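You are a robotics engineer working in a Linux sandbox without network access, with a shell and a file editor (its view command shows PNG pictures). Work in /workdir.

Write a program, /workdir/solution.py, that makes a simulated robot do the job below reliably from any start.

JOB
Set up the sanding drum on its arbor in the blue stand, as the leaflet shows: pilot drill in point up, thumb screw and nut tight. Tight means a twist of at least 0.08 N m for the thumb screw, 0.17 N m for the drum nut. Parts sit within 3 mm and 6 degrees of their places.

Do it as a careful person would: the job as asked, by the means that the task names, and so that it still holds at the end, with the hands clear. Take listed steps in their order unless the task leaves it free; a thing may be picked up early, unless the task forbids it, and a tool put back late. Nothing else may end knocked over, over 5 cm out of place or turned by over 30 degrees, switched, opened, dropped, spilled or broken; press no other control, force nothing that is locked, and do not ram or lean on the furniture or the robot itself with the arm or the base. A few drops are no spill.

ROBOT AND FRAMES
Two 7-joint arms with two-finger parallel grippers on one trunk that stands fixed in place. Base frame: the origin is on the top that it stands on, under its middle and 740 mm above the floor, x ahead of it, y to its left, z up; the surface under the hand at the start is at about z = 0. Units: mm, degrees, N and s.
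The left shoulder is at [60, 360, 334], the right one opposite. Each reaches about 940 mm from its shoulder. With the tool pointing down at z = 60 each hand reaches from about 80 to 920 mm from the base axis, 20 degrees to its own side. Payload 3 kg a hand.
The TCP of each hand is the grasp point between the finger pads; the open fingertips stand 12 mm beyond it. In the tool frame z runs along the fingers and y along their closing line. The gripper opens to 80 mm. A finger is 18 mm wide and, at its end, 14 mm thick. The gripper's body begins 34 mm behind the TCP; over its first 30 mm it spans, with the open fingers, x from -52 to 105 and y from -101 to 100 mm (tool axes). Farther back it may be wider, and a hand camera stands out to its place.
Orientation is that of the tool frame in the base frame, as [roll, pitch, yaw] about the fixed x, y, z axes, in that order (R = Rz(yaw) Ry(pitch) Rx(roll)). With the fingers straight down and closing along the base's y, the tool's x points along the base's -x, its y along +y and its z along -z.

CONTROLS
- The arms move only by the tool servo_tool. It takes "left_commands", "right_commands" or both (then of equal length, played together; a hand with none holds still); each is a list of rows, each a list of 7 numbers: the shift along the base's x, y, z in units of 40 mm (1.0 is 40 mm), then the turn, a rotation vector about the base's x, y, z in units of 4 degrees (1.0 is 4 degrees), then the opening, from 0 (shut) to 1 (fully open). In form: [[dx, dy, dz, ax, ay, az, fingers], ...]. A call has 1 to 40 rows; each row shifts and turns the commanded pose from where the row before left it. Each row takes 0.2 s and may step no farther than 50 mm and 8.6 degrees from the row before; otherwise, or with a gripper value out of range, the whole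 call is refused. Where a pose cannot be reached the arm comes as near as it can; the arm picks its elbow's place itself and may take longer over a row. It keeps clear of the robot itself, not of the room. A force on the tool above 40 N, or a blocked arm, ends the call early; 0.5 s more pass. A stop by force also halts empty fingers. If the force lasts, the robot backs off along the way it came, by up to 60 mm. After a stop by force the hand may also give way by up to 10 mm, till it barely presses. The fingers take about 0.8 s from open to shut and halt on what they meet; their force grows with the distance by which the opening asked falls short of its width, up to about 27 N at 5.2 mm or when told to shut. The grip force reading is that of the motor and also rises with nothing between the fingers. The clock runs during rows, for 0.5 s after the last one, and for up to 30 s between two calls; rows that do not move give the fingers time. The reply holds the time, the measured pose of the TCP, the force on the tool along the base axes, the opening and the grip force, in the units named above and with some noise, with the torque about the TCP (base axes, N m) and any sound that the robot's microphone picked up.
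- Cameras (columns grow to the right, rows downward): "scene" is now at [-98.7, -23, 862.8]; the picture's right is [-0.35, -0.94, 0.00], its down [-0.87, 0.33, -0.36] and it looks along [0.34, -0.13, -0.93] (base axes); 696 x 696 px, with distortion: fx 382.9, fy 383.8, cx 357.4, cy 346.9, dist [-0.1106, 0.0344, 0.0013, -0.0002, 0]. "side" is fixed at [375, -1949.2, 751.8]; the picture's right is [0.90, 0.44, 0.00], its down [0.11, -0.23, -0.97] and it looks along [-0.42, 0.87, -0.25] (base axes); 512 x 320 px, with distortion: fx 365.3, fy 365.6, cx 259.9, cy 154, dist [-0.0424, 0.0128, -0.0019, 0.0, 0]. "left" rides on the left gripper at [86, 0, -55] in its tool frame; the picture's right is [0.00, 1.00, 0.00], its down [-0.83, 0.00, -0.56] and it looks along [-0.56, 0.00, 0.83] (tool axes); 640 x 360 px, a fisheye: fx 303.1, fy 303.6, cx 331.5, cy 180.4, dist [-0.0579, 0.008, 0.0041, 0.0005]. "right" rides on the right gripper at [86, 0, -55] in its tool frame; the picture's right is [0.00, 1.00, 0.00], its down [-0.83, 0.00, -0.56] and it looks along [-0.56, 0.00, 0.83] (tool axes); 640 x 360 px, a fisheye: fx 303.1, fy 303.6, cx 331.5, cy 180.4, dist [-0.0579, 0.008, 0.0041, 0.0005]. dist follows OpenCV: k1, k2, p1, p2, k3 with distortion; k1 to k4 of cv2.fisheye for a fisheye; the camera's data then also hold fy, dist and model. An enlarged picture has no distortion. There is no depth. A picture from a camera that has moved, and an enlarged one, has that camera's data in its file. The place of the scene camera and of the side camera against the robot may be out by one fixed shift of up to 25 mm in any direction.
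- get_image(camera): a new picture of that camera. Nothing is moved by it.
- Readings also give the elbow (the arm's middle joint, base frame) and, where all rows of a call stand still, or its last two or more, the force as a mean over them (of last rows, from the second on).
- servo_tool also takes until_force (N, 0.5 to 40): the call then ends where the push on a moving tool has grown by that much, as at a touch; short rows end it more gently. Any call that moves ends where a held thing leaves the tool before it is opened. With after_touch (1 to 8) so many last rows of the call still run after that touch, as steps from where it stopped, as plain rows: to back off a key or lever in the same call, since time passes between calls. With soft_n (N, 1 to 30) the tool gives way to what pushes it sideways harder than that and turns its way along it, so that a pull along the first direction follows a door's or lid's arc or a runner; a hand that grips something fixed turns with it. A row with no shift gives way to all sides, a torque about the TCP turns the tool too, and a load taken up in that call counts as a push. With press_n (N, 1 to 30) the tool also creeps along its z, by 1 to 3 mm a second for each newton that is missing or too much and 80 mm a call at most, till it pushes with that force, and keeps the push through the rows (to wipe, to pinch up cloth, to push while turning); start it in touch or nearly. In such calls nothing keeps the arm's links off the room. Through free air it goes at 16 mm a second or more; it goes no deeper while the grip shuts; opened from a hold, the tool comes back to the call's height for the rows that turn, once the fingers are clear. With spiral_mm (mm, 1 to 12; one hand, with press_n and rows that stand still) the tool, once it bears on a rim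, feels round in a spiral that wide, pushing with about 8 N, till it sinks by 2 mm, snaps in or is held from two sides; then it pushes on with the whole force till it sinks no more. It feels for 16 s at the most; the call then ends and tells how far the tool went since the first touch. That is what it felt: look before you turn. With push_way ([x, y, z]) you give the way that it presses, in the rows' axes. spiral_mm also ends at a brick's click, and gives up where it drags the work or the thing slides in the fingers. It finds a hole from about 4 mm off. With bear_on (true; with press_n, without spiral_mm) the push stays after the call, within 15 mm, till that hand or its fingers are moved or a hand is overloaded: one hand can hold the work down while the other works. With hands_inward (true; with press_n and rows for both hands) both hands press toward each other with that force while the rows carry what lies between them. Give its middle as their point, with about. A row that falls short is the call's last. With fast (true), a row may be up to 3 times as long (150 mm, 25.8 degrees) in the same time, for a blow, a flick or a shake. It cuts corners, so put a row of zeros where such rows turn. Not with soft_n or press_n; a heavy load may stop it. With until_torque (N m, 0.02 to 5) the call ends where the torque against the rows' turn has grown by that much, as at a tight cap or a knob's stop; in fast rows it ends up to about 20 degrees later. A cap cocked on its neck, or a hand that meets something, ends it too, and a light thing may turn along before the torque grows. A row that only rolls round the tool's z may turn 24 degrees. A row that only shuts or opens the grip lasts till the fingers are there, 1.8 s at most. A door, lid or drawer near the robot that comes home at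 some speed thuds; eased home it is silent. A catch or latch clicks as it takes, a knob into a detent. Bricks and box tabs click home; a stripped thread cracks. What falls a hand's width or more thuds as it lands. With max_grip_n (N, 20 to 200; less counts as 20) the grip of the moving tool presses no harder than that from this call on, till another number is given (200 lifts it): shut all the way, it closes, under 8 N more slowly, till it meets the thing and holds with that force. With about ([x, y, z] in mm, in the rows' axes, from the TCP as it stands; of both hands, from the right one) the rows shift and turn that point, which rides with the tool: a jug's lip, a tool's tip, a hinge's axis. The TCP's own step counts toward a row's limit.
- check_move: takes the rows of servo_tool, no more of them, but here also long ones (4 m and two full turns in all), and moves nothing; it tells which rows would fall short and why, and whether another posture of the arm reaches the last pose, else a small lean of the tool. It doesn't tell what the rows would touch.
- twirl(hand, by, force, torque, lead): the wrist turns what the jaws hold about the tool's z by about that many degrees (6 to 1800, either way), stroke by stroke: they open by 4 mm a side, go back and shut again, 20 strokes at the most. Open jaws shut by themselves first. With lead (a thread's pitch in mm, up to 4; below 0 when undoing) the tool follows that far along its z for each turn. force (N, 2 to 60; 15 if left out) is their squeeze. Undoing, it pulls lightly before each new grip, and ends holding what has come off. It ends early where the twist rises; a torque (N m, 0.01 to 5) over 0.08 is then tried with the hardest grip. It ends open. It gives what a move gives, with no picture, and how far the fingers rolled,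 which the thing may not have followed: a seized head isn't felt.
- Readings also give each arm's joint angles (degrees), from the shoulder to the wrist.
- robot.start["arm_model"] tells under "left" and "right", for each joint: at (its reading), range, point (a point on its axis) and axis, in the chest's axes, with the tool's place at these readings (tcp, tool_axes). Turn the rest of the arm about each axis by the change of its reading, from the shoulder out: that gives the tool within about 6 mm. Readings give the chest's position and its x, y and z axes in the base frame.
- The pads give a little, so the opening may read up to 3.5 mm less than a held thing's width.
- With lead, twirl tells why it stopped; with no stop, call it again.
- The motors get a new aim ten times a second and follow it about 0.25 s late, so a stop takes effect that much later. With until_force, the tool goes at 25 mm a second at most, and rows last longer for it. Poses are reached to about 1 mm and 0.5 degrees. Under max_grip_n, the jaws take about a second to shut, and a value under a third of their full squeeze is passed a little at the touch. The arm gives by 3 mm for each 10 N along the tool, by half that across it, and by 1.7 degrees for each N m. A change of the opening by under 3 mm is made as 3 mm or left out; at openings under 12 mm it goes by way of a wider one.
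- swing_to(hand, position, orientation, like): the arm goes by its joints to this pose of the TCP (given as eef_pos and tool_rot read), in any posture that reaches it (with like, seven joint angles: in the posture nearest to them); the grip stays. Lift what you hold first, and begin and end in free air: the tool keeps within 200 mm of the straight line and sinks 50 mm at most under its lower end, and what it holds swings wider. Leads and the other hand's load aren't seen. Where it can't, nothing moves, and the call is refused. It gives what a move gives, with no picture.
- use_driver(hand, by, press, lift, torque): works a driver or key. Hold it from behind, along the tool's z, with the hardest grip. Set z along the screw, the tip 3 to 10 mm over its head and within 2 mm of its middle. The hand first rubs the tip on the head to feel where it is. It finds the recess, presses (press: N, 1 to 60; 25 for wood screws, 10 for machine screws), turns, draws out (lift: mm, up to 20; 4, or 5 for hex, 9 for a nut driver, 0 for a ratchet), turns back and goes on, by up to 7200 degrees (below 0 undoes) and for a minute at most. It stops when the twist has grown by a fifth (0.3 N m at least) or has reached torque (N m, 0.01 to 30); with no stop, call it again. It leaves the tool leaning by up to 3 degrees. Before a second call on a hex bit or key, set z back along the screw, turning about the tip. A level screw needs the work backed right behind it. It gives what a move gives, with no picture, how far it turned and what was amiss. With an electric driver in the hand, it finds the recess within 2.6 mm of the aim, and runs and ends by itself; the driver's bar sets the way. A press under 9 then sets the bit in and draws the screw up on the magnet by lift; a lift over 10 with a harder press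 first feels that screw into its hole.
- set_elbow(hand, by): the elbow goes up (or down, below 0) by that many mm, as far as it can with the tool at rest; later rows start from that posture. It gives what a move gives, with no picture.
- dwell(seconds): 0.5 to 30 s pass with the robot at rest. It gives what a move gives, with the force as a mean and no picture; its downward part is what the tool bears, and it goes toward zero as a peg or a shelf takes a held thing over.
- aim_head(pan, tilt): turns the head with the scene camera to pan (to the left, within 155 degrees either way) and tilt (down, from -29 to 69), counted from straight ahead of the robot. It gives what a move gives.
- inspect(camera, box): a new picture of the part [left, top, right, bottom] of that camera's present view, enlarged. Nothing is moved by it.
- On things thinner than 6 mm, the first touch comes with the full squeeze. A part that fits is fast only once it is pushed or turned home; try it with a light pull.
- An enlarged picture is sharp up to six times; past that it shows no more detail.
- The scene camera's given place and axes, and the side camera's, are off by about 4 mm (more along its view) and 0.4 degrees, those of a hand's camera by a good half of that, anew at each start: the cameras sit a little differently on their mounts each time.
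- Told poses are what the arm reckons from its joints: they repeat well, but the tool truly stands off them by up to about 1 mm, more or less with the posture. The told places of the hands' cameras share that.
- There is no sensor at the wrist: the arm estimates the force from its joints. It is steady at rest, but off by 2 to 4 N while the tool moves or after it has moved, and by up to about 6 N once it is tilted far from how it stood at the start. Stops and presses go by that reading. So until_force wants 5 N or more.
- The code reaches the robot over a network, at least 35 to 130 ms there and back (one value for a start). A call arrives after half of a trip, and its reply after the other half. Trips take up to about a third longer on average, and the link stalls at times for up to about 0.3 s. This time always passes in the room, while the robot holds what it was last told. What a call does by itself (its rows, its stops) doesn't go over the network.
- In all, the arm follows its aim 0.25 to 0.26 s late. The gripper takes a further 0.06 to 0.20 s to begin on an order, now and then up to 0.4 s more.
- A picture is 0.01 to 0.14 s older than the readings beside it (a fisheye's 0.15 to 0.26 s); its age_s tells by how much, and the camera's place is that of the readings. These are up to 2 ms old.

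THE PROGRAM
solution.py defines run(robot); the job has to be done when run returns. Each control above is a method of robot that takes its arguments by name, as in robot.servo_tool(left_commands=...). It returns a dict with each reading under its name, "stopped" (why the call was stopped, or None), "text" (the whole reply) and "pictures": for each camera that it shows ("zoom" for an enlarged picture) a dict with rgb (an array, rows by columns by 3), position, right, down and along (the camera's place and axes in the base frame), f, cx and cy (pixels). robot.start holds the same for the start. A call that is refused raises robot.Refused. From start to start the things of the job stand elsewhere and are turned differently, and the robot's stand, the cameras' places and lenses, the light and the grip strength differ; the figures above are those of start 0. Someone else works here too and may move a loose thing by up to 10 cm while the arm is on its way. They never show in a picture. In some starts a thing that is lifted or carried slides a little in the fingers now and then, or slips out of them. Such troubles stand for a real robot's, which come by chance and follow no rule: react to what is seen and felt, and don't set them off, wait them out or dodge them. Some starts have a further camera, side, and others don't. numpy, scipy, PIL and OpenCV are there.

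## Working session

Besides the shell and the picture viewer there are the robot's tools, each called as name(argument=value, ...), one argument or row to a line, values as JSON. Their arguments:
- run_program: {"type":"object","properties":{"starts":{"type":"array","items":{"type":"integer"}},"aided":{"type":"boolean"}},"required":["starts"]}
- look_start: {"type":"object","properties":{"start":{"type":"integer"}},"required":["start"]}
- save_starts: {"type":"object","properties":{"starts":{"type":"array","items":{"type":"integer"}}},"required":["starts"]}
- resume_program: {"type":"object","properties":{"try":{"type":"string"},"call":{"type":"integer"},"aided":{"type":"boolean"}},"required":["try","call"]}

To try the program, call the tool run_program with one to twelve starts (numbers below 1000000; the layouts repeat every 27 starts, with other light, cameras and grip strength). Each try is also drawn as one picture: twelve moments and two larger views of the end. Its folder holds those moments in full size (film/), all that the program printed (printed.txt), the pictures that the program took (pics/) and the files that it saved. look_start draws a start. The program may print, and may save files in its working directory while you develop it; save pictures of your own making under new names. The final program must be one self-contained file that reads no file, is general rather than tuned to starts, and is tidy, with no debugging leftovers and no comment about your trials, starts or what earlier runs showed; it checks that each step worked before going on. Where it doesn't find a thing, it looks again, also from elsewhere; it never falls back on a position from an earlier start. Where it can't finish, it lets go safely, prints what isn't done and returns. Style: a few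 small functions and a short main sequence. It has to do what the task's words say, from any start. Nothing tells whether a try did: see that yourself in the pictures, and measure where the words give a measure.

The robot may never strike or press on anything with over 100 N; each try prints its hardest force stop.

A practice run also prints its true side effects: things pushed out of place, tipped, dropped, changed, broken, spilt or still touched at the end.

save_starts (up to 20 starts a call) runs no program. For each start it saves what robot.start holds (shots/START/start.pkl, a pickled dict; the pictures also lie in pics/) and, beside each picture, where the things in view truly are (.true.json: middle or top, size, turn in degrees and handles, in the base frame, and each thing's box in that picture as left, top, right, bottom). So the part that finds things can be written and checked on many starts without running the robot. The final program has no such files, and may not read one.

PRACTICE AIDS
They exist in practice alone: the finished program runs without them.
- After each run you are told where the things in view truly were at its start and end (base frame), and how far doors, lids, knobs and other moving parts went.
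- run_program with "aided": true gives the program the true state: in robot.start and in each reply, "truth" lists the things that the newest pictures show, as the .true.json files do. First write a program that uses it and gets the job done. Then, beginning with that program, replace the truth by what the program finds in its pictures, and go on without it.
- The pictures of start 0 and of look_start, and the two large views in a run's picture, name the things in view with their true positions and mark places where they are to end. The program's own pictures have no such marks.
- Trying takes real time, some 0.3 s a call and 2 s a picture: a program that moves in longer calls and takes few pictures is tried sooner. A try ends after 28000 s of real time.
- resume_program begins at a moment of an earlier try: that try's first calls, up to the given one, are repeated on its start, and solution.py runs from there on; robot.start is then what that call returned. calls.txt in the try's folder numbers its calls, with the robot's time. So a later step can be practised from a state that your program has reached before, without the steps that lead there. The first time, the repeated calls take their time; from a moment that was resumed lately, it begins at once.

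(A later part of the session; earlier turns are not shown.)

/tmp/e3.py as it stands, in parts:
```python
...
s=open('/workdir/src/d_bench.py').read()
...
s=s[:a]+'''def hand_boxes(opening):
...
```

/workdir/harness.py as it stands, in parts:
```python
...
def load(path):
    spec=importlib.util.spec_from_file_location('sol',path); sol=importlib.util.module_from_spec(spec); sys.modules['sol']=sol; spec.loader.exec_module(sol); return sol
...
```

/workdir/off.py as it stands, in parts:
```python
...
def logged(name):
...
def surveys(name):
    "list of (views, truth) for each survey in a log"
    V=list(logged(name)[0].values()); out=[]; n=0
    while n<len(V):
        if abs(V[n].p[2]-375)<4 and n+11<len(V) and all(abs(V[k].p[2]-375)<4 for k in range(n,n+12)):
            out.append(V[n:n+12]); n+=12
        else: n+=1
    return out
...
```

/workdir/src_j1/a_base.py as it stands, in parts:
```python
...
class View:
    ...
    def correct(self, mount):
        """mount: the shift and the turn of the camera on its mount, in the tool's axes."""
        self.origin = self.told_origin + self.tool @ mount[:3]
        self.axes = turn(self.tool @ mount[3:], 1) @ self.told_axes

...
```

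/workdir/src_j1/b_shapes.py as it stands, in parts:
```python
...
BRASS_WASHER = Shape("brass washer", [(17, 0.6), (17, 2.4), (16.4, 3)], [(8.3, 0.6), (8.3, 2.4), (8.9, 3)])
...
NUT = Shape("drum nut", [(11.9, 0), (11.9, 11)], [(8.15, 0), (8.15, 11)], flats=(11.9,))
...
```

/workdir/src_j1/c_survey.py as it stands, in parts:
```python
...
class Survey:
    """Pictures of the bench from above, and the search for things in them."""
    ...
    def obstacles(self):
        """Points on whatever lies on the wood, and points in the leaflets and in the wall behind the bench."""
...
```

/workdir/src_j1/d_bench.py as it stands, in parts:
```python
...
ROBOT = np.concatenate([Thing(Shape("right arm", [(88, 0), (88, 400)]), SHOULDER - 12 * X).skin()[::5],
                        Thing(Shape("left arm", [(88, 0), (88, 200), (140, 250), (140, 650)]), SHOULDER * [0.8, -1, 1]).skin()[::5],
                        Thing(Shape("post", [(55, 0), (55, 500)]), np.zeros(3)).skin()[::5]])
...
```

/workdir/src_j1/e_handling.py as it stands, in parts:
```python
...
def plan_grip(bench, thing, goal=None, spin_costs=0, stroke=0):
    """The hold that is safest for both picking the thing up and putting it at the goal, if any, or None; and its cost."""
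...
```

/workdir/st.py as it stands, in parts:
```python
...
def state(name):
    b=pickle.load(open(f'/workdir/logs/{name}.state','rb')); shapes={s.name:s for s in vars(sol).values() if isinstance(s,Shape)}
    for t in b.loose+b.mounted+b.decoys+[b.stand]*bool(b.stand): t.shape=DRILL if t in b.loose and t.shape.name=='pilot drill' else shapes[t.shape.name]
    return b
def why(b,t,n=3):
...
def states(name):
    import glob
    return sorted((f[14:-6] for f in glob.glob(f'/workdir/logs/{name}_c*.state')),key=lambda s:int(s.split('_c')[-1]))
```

run_program(
  starts=[22,23,24,25,26,48,58],
  aided=false,
)

```text
start 22: the program ran to its end; ended at 1274 s after 681 calls; force stops 1, the hardest at 40 N; side effects: none; picture: runs/056_start22/film.png
truly, at the start (base frame, mm): sanding arbor middle [270.0, -61.0, 63.0], turned 128.0 degrees; pilot drill middle [255.0, 110.0, 59.0], turned 90.0 degrees; wide washer middle [386.0, 100.0, 14.0], turned 98.0 degrees; rubber ring middle [134.0, 0.0, 6.0], turned 58.0 degrees; rubber ring middle [230.0, -242.0, 6.0], turned -179.0 degrees; rubber ring middle [395.0, -9.0, 6.0], turned 125.0 degrees; sanding sleeve middle [307.0, -176.0, 18.0], turned 128.0 degrees; brass washer middle [313.0, 243.0, 2.0], turned 63.0 degrees; thumb screw middle [255.0, 60.0, 34.0], turned 90.0 degrees; drum nut middle [382.0, -150.0, 6.0], turned 30.0 degrees; leaflet middle [584.0, -43.0, 133.0], turned -93.0 degrees; spur plate middle [392.0, 340.0, 14.0], turned -90.0 degrees; inner plate middle [305.0, 340.0, 14.0], turned -90.0 degrees
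truly, at the end (base frame, mm): sanding arbor middle [305.0, -85.0, 110.0], turned -91.0 degrees; wide washer middle [305.0, -84.0, 115.0], turned 84.0 degrees; rubber ring middle [305.0, -85.0, 135.0], turned 34.0 degrees; rubber ring middle [305.0, -85.0, 123.0], turned 162.0 degrees; rubber ring middle [305.0, -85.0, 147.0], turned 105.0 degrees; sanding sleeve middle [305.0, -84.0, 135.0], turned 97.0 degrees; brass washer middle [306.0, -85.0, 154.0], turned -156.0 degrees; thumb screw middle [305.0, -100.0, 97.0], turned -1.0 degrees; drum nut middle [305.0, -85.0, 161.0], turned -32.0 degrees; pin link middle [215.0, 810.0, 29.0], turned -90.0 degrees; bush link middle [305.0, 810.0, 17.0], turned -90.0 degrees
Trying again: the brass washer is not between the fingers
Trying again: stopped in row 5 (right hand): the held thing left the tool; the commanded pose is now the measured one
The sanding drum is set up.

start 23: the program ran to its end; ended at 1178 s after 621 calls; force stops 2, the hardest at 40 N; side effects: none; picture: runs/056_start23/film.png
truly, at the start (base frame, mm): sanding arbor middle [141.0, 34.0, 55.0], turned -5.0 degrees; pilot drill middle [305.0, 60.0, 59.0], turned 90.0 degrees; wide washer middle [391.0, 81.0, 2.0], turned 91.0 degrees; rubber ring middle [227.0, -130.0, 6.0], turned 122.0 degrees; rubber ring middle [217.0, -196.0, 6.0], turned 89.0 degrees; rubber ring middle [250.0, -323.0, 6.0], turned -167.0 degrees; sanding sleeve middle [369.0, -430.0, 18.0], turned -84.0 degrees; brass washer middle [274.0, 187.0, 2.0], turned -52.0 degrees; thumb screw middle [305.0, 10.0, 34.0], turned 90.0 degrees; drum nut middle [357.0, -251.0, 6.0], turned -115.0 degrees; leaflet middle [626.0, -44.0, 133.0], turned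 -85.0 degrees; spur plate middle [442.0, 290.0, 14.0], turned -90.0 degrees; inner plate middle [355.0, 290.0, 14.0], turned -90.0 degrees; inner plate middle [280.0, 290.0, 14.0], turned -90.0 degrees
truly, at the end (base frame, mm): sanding arbor middle [355.0, -135.0, 110.0], turned -91.0 degrees; pilot drill middle [355.0, -135.0, 144.0], turned 67.0 degrees; wide washer middle [355.0, -135.0, 115.0], turned -122.0 degrees; rubber ring middle [355.0, -135.0, 147.0], turned 125.0 degrees; rubber ring middle [355.0, -135.0, 123.0], turned 93.0 degrees; rubber ring middle [355.0, -135.0, 135.0], turned -162.0 degrees; sanding sleeve middle [355.0, -135.0, 135.0], turned -99.0 degrees; brass washer middle [355.0, -135.0, 154.0], turned -58.0 degrees; thumb screw middle [355.0, -151.0, 97.0], turned -1.0 degrees; drum nut middle [355.0, -135.0, 161.0], turned -131.0 degrees; pin link middle [265.0, 760.0, 29.0], turned -90.0 degrees
The sanding drum is set up.

start 24: the program ran to its end; ended at 1228 s after 652 calls; force stops 0; side effects: none; picture: runs/056_start24/film.png
truly, at the start (base frame, mm): sanding arbor middle [252.0, -175.0, 55.0], turned 159.0 degrees; pilot drill middle [255.0, 110.0, 59.0], turned 90.0 degrees; wide washer middle [487.0, 111.0, 2.0], turned 98.0 degrees; rubber ring middle [258.0, -276.0, 6.0], turned 92.0 degrees; rubber ring middle [193.0, -79.0, 6.0], turned -50.0 degrees; rubber ring middle [411.0, -10.0, 6.0], turned 68.0 degrees; sanding sleeve middle [424.0, -79.0, 18.0], turned 178.0 degrees; brass washer middle [317.0, 232.0, 2.0], turned -172.0 degrees; thumb screw middle [255.0, 60.0, 34.0], turned 90.0 degrees; drum nut middle [335.0, 113.0, 6.0], turned 129.0 degrees; leaflet middle [564.0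, -143.0, 133.0], turned -91.0 degrees; spur plate middle [392.0, 340.0, 14.0], turned -90.0 degrees
truly, at the end (base frame, mm): sanding arbor middle [305.0, -85.0, 110.0], turned -90.0 degrees; pilot drill middle [305.0, -85.0, 144.0], turned 69.0 degrees; wide washer middle [305.0, -85.0, 115.0], turned 102.0 degrees; rubber ring middle [305.0, -85.0, 135.0], turned 106.0 degrees; rubber ring middle [305.0, -85.0, 147.0], turned -41.0 degrees; rubber ring middle [305.0, -85.0, 123.0], turned 76.0 degrees; sanding sleeve middle [305.0, -85.0, 135.0], turned 170.0 degrees; brass washer middle [305.0, -85.0, 154.0], turned -167.0 degrees; thumb screw middle [305.0, -100.0, 97.0], turned 0.0 degrees; drum nut middle [305.0, -85.0, 161.0], turned 37.0 degrees; pin link middle [215.0, 810.0, 29.0], turned -90.0 degrees; leaflet middle [564.0, -143.0, 133.0], turned -91.0 degrees; bush link middle [305.0, 810.0, 17.0], turned -90.0 degrees
The sanding drum is set up.

start 25: the program ran to its end; ended at 1215 s after 657 calls; force stops 2, the hardest at 40 N; side effects: none; picture: runs/056_start25/film.png
truly, at the start (base frame, mm): sanding arbor middle [212.0, -46.0, 55.0], turned 147.0 degrees; pilot drill middle [255.0, 110.0, 59.0], turned 90.0 degrees; wide washer middle [457.0, 119.0, 2.0], turned 57.0 degrees; rubber ring middle [118.0, -31.0, 6.0], turned 5.0 degrees; rubber ring middle [364.0, -335.0, 6.0], turned 15.0 degrees; rubber ring middle [404.0, -109.0, 6.0], turned 36.0 degrees; sanding sleeve middle [205.0, -287.0, 18.0], turned -13.0 degrees; brass washer middle [309.0, -272.0, 2.0], turned -122.0 degrees; thumb screw middle [255.0, 60.0, 34.0], turned 90.0 degrees; drum nut middle [280.0, -210.0, 6.0], turned -134.0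 degrees; leaflet middle [580.0, -145.0, 133.0], turned -86.0 degrees
truly, at the end (base frame, mm): sanding arbor middle [305.0, -85.0, 110.0], turned -91.0 degrees; wide washer middle [305.0, -85.0, 115.0], turned 64.0 degrees; rubber ring middle [305.0, -85.0, 147.0], turned 15.0 degrees; rubber ring middle [305.0, -85.0, 123.0], turned 27.0 degrees; rubber ring middle [305.0, -85.0, 135.0], turned 46.0 degrees; sanding sleeve middle [305.0, -85.0, 135.0], turned -11.0 degrees; brass washer middle [305.0, -85.0, 154.0], turned -119.0 degrees; thumb screw middle [305.0, -101.0, 97.0], turned -1.0 degrees; drum nut middle [305.0, -85.0, 161.0], turned -134.0 degrees; pin link middle [215.0, 810.0, 29.0], turned -90.0 degrees; leaflet middle [580.0, -145.0, 133.0], turned -86.0 degrees
The sanding drum is set up.

start 26: the program ran to its end; ended at 1136 s after 614 calls; force stops 0; side effects: none; picture: runs/056_start26/film.png
truly, at the start (base frame, mm): sanding arbor middle [266.0, -79.0, 55.0], turned -71.0 degrees; pilot drill middle [305.0, 60.0, 59.0], turned 90.0 degrees; wide washer middle [373.0, 106.0, 2.0], turned 78.0 degrees; rubber ring middle [499.0, -120.0, 6.0], turned 126.0 degrees; rubber ring middle [386.0, -280.0, 6.0], turned 28.0 degrees; rubber ring middle [495.0, -314.0, 6.0], turned 119.0 degrees; sanding sleeve middle [386.0, -37.0, 18.0], turned -79.0 degrees; brass washer middle [396.0, 201.0, 2.0], turned 90.0 degrees; thumb screw middle [305.0, 10.0, 34.0], turned 90.0 degrees; drum nut middle [300.0, -398.0, 6.0], turned -63.0 degrees; leaflet middle [645.0, -131.0, 133.0], turned -90.0 degrees; spur plate middle [442.0, 290.0, 14.0], turned -90.0 degrees
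truly, at the end (base frame, mm): sanding arbor middle [355.0, -135.0, 110.0], turned -92.0 degrees; pilot drill middle [355.0, -135.0, 144.0], turned 131.0 degrees; wide washer middle [355.0, -135.0, 115.0], turned 89.0 degrees; rubber ring middle [355.0, -135.0, 135.0], turned 138.0 degrees; rubber ring middle [355.0, -135.0, 123.0], turned 39.0 degrees; rubber ring middle [355.0, -135.0, 147.0], turned 130.0 degrees; sanding sleeve middle [355.0, -135.0, 135.0], turned -64.0 degrees; brass washer middle [354.0, -135.0, 154.0], turned 99.0 degrees; thumb screw middle [354.0, -151.0, 97.0], turned -2.0 degrees; drum nut middle [355.0, -135.0, 161.0], turned -79.0 degrees
The sanding drum is set up.

start 48: the program ran to its end; ended at 2323 s after 1122 calls; force stops 1, the hardest at 40 N; side effects: none; picture: runs/056_start48/film.png
truly, at the start (base frame, mm): sanding arbor middle [158.0, -64.0, 55.0], turned 82.0 degrees; pilot drill middle [255.0, 110.0, 59.0], turned 90.0 degrees; wide washer middle [341.0, 197.0, 2.0], turned 102.0 degrees; rubber ring middle [403.0, -254.0, 6.0], turned -126.0 degrees; rubber ring middle [328.0, -227.0, 6.0], turned -75.0 degrees; rubber ring middle [207.0, -193.0, 6.0], turned -91.0 degrees; sanding sleeve middle [395.0, -125.0, 18.0], turned -63.0 degrees; brass washer middle [322.0, -48.0, 14.0], turned 10.0 degrees; thumb screw middle [255.0, 60.0, 34.0], turned 90.0 degrees; drum nut middle [314.0, 8.0, 6.0], turned -39.0 degrees; leaflet middle [583.0, -79.0, 133.0], turned -89.0 degrees; spur plate middle [392.0, 340.0, 14.0], turned -90.0 degrees; leaflet middle [589.0, 575.0, 133.0], turned -90.0 degrees
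truly, at the end (base frame, mm): sanding arbor middle [305.0, -85.0, 110.0], turned -89.0 degrees; wide washer middle [305.0, -85.0, 116.0], turned 107.0 degrees; rubber ring middle [305.0, -85.0, 135.0], turned -119.0 degrees; rubber ring middle [305.0, -85.0, 147.0], turned -65.0 degrees; rubber ring middle [305.0, -85.0, 123.0], turned -80.0 degrees; sanding sleeve middle [305.0, -85.0, 135.0], turned -62.0 degrees; brass washer middle [309.0, -85.0, 163.0], turned 90.0 degrees; thumb screw middle [306.0, -101.0, 97.0], turned 1.0 degrees; drum nut middle [472.0, -416.0, 6.0], turned 169.0 degrees
Trying again: the drum nut has moved
Trying again: the brass washer is not between the fingers
Trying again: stopped in row 6 (right hand): the held thing left the tool; the commanded pose is now the measured one
Trying again: stopped (right hand): the held thing left the tool; the commanded pose is now the measured one
Trying again: the brass washer is not between the fingers
Trying again: the brass washer is not where it was seen
Trying again: no brass washer was found
Trying again: the brass washer is not where it was seen
Trying again: no brass washer was found
Trying again: no brass washer was found
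Trying again: no brass washer was found
Trying again: no brass washer was found
Trying again: the brass washer is not where it was seen
Trying again: the brass washer is not where it was seen
Trying again: no brass washer was found
Trying again: no brass washer was found
Trying again: the brass washer is not where it was seen
Stopped: the brass washer could not be mounted. Not done: brass washer, drum nut

start 58: the program ran to its end; ended at 2548 s after 1252 calls; force stops 0; side effects: none; picture: runs/056_start58/film.png
truly, at the start (base frame, mm): sanding arbor middle [158.0, 140.0, 55.0], turned 63.0 degrees; pilot drill middle [255.0, 110.0, 59.0], turned 90.0 degrees; wide washer middle [324.0, 99.0, 2.0], turned 89.0 degrees; rubber ring middle [370.0, -307.0, 6.0], turned 147.0 degrees; rubber ring middle [115.0, -177.0, 6.0], turned 72.0 degrees; rubber ring middle [226.0, -194.0, 6.0], turned -153.0 degrees; sanding sleeve middle [376.0, -212.0, 18.0], turned -102.0 degrees; brass washer middle [301.0, -41.0, 13.0], turned -76.0 degrees; thumb screw middle [255.0, 60.0, 34.0], turned 90.0 degrees; drum nut middle [385.0, -79.0, 6.0], turned 100.0 degrees; leaflet middle [531.0, -102.0, 133.0], turned -89.0 degrees; spur plate middle [392.0, 340.0, 14.0], turned -90.0 degrees; inner plate middle [305.0, 340.0, 14.0], turned -90.0 degrees; lock collar middle [415.0, 467.0, 6.0], turned 90.0 degrees; inner plate middle [230.0, 340.0, 14.0], turned -90.0 degrees
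truly, at the end (base frame, mm): sanding arbor middle [305.0, -85.0, 110.0], turned -94.0 degrees; pilot drill middle [305.0, -85.0, 144.0], turned 55.0 degrees; wide washer middle [305.0, -85.0, 116.0], turned 88.0 degrees; rubber ring middle [305.0, -85.0, 123.0], turned 146.0 degrees; rubber ring middle [305.0, -85.0, 135.0], turned 73.0 degrees; rubber ring middle [305.0, -85.0, 147.0], turned -164.0 degrees; sanding sleeve middle [305.0, -85.0, 135.0], turned -101.0 degrees; brass washer middle [305.0, -86.0, 155.0], turned 82.0 degrees; thumb screw middle [304.0, -101.0, 97.0], turned -4.0 degrees; drum nut middle [385.0, -79.0, 6.0], turned 100.0 degrees; pin link middle [215.0, 810.0, 29.0], turned -90.0 degrees; leaflet middle [531.0, -102.0, 133.0], turned -89.0 degrees; bush link middle [305.0, 810.0, 17.0], turned -90.0 degrees; chain roller middle [200.0, 607.0, 13.0], turned 90.0 degrees
Trying again: the rubber ring has moved
Trying again: the brass washer cannot be gripped
Trying again: the brass washer cannot be gripped
Trying again: the brass washer cannot be gripped
Trying again: the brass washer cannot be gripped
Trying again: the brass washer cannot be gripped
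Trying again: the brass washer cannot be gripped
Trying again: the brass washer cannot be gripped
Trying again: the brass washer cannot be gripped
Trying again: the brass washer cannot be gripped
Trying again: the drum nut cannot be gripped
Trying again: the drum nut cannot be gripped
Trying again: the drum nut cannot be gripped
Trying again: the drum nut cannot be gripped
Trying again: the drum nut cannot be gripped
Trying again: the drum nut cannot be gripped
Trying again: the drum nut cannot be gripped
Trying again: the drum nut cannot be gripped
Trying again: the drum nut cannot be gripped
Trying again: the drum nut cannot be gripped
Trying again: the drum nut cannot be gripped
Trying again: the drum nut cannot be gripped
Trying again: the drum nut cannot be gripped
Trying again: the drum nut cannot be gripped
Stopped: the drum nut could not be mounted. Not done: drum nut
```

```bash
cd /workdir && cat > a.py <<'E'
from st import *
name='h1_x480'
b=state(states(name)[1]); V=surveys(name)[0]
for v in V: v.correct(b.hand.mount)
old=b.fixed; s=Survey(V); b.low,tall=s.obstacles(); b.fixed=np.concatenate([ROBOT,tall]); b.tried=[]
print(tall[(tall[:,1]>-100)&(tall[:,1]<-70)&(tall[:,0]<470)])
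print(old[(old[:,1]>-100)&(old[:,1]<-70)&(old[:,0]<470)&(old[:,0]>400)])
_,T=logged(name)
nut=[t for k,n,ts in T if k=='examined' for t in ts if t.shape is NUT][0]
w=[t for k,n,ts in T if k=='examined' for t in ts if t.shape is BRASS_WASHER][0]
for t in (nut,w):
    b.loose=[t]; print(plan_grip(b,t)[1]); why(b,t,4)
E
python3 a.py; ls runs/056_start48/pics | wc -l; grep -n "" runs/056_start48/calls.txt | sed -n '1,3p'; cat runs/056_start48/printed.txt | head -5
```

```text
[[433. -89.   4.]
 [433. -75.   4.]
 [445. -89.  28.]
 [445. -75.  28.]
 [457. -89.  52.]
 [457. -75.  52.]
 [469. -89.  76.]
 [469. -75.  76.]
 [445. -89.   3.]
 [445. -75.   3.]
 [457. -89.  27.]
 [457. -75.  27.]
 [469. -89.  51.]
 [469. -75.  51.]
 [457. -89.   2.]
 [457. -75.   2.]
 [469. -89.  26.]
 [469. -75.  26.]
 [469. -89.   1.]
 [469. -75.   1.]]
[[450. -90.  30.]
 [450. -75.  30.]
 [465. -90.  60.]
 [465. -75.  60.]
 [450. -90.   5.]
 [450. -75.   5.]
 [465. -90.  35.]
 [465. -75.  35.]
 [465. -90.  10.]
 [465. -75.  10.]]
18.884314164206906
drum nut [384.96 -79.23   0.  ] 0.7 n>0 1
    0.2 -10 350 [25. 27. 12.  9. 24. 44. 71.] [ 42.  24.   0. 149. -17.  32.  86.] 2.7 7.0
    -3.0 -10 55 [23. 24.  5.  7. 24. 42. 70.] [ 41.  25.   0. 153.  -1.  24.   6.] 2.6 inf
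    -3.9 -10 345 [23. 26.  5. 14. 24. 44. 72.] [ 43.  24.   0. 149. -17.  33.  91.] 2.7 inf
    -4.6 0 350 [24. 28.  4.  9. 33. 54. 79.] [ 41.  24.   0. 148.   1.  34.  70.] 2.6 inf
16.290150367897667
brass washer [300.55 -40.88  10.8 ] 10.7 n>0 12
    2.8 40 135 [ 11.  22.  19.  13.  40.  31. 118.] [ 64.  25.   0. 140. -34.  61. -50.] 5.4 inf
    1.3 40 130 [ 10.  25.  22.  10.  39.  30. 120.] [ 64.  26.   0. 138. -32.  63. -47.] 5.2 6.8
    1.1 45 140 [ 10.  21.  20.  13.  33.  29. 120.] [ 66.  25.   0. 141. -40.  62. -49.] 5.7 inf
    1.1 35 115 [ 10.  28.  26.  10.  48.  30. 120.] [ 61.  27.   0. 135. -23.  65. -42.] 4.6 10.1
734
1:1 2.1 s servo_tool
2:2 5.3 s swing_to
3:3 6.4 s dwell
Trying again: the drum nut has moved
Trying again: the brass washer is not between the fingers
Trying again: stopped in row 6 (right hand): the held thing left the tool; the commanded pose is now the measured one
Trying again: stopped (right hand): the held thing left the tool; the commanded pose is now the measured one
Trying again: the brass washer is not between the fingers
```

```bash
cd /workdir && cat mont.py; python3 - <<'E'
import glob,json,numpy as np
F=sorted(glob.glob('/workdir/runs/056_start48/pics/*_zoom.json'),key=lambda f:int(f.split('/')[-1].split('_')[0]))
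out=[]
for f in F:
    d=json.load(open(f)); 
    if d['position'][2]<380: out.append(f.split('/')[-1].split('_')[0])
print(len(F),' '.join(out[-110:]))
E
grep -n "" runs/056_start48/calls.txt | awk 'NR%60==0' | cut -c1-120
```

```text
import sys,cv2,numpy as np
def mont(files,out,cols=3,w=None,labels=None):
    ims=[cv2.imread(f) if isinstance(f,str) else f for f in files]
    if w: ims=[cv2.resize(i,(w,int(i.shape[0]*w/i.shape[1])),interpolation=cv2.INTER_AREA) for i in ims]
    H=max(i.shape[0] for i in ims);W=max(i.shape[1] for i in ims)
    rows=(len(ims)+cols-1)//cols
    M=np.zeros((rows*H,cols*W,3),np.uint8)
    for k,i in enumerate(ims):
        i=i.copy()
        l=labels[k] if labels else (files[k].split('/')[-1] if isinstance(files[k],str) else str(k))
        cv2.putText(i,l,(3,14),cv2.FONT_HERSHEY_SIMPLEX,0.45,(0,255,255),1)
        M[k//cols*H:k//cols*H+i.shape[0],k%cols*W:k%cols*W+i.shape[1]]=i
    cv2.imwrite(out,M)
if __name__=='__main__':
    mont(sys.argv[4:],sys.argv[1],int(sys.argv[2]),int(sys.argv[3]) or None)
362 319 321 324 331 336 337 348 350 354 356 359 367 372 373 494 496 498 500 503 511 517 518 535 537 539 541 544 552 557 558 576 578 580 582 585 593 598 599 615 617 619 621 624 632 637 638 656 658 660 662 667 675 680 681 699 701 705 707 711 716 743 745 748 757 762 763 775 777 787 789 810 812 839 841 850 852 872 874 877 879 903 905 915 917 940 942 952 954 977 979 989 991 1013 1017 1025 1027 1047 1049 1071 1075 1100 1102 1111 1113 1136 1138 1148 1150 1170 1172
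60:60 134.9 s servo_tool
120:120 312.9 s servo_tool
180:180 444.1 s inspect
240:240 634.6 s swing_to
300:300 741.3 s servo_tool
360:360 844.0 s servo_tool
420:420 968.5 s servo_tool
480:480 1080.7 s servo_tool
540:540 1185.0 s servo_tool
600:600 1276.1 s servo_tool
660:660 1386.7 s inspect
720:720 1487.6 s servo_tool
780:780 1609.1 s servo_tool
840:840 1741.7 s inspect
900:900 1875.1 s servo_tool
960:960 1992.2 s servo_tool
1020:1020 2113.5 s inspect
1080:1080 2239.1 s servo_tool
```

```bash
cd /workdir && ls && wc -l src/*.py
```

```text
__pycache__
a.py
build.py
cand.py
cand2.py
cf.py
data
dev.py
dev.sh
dev_sw.py
devlog.py
diag.py
ed.py
fa.py
feat.py
final.py
frozen
harness.py
kin.py
last.sh
lg.sh
lint.py
ll.sh
logs
lyd.py
mk.sh
mont.py
o1.txt
o2.txt
off.py
pics
plan.py
res.sh
rnd.py
rnd2.py
rsc.sh
runs
scan.py
shots
show.py
sol.py
solution.py
src
src_c1
src_c4
src_g1
src_h1b
src_i1
src_j1
src_old1
st.py
start0
summ.py
t.py
t1.py
t2.py
tsv.py
tune.py
v
vw.py
x_tw.py
  223 src/a_base.py
  239 src/b_shapes.py
  206 src/c_survey.py
  256 src/d_bench.py
  364 src/e_handling.py
  366 src/f_steps.py
 1654 total
```

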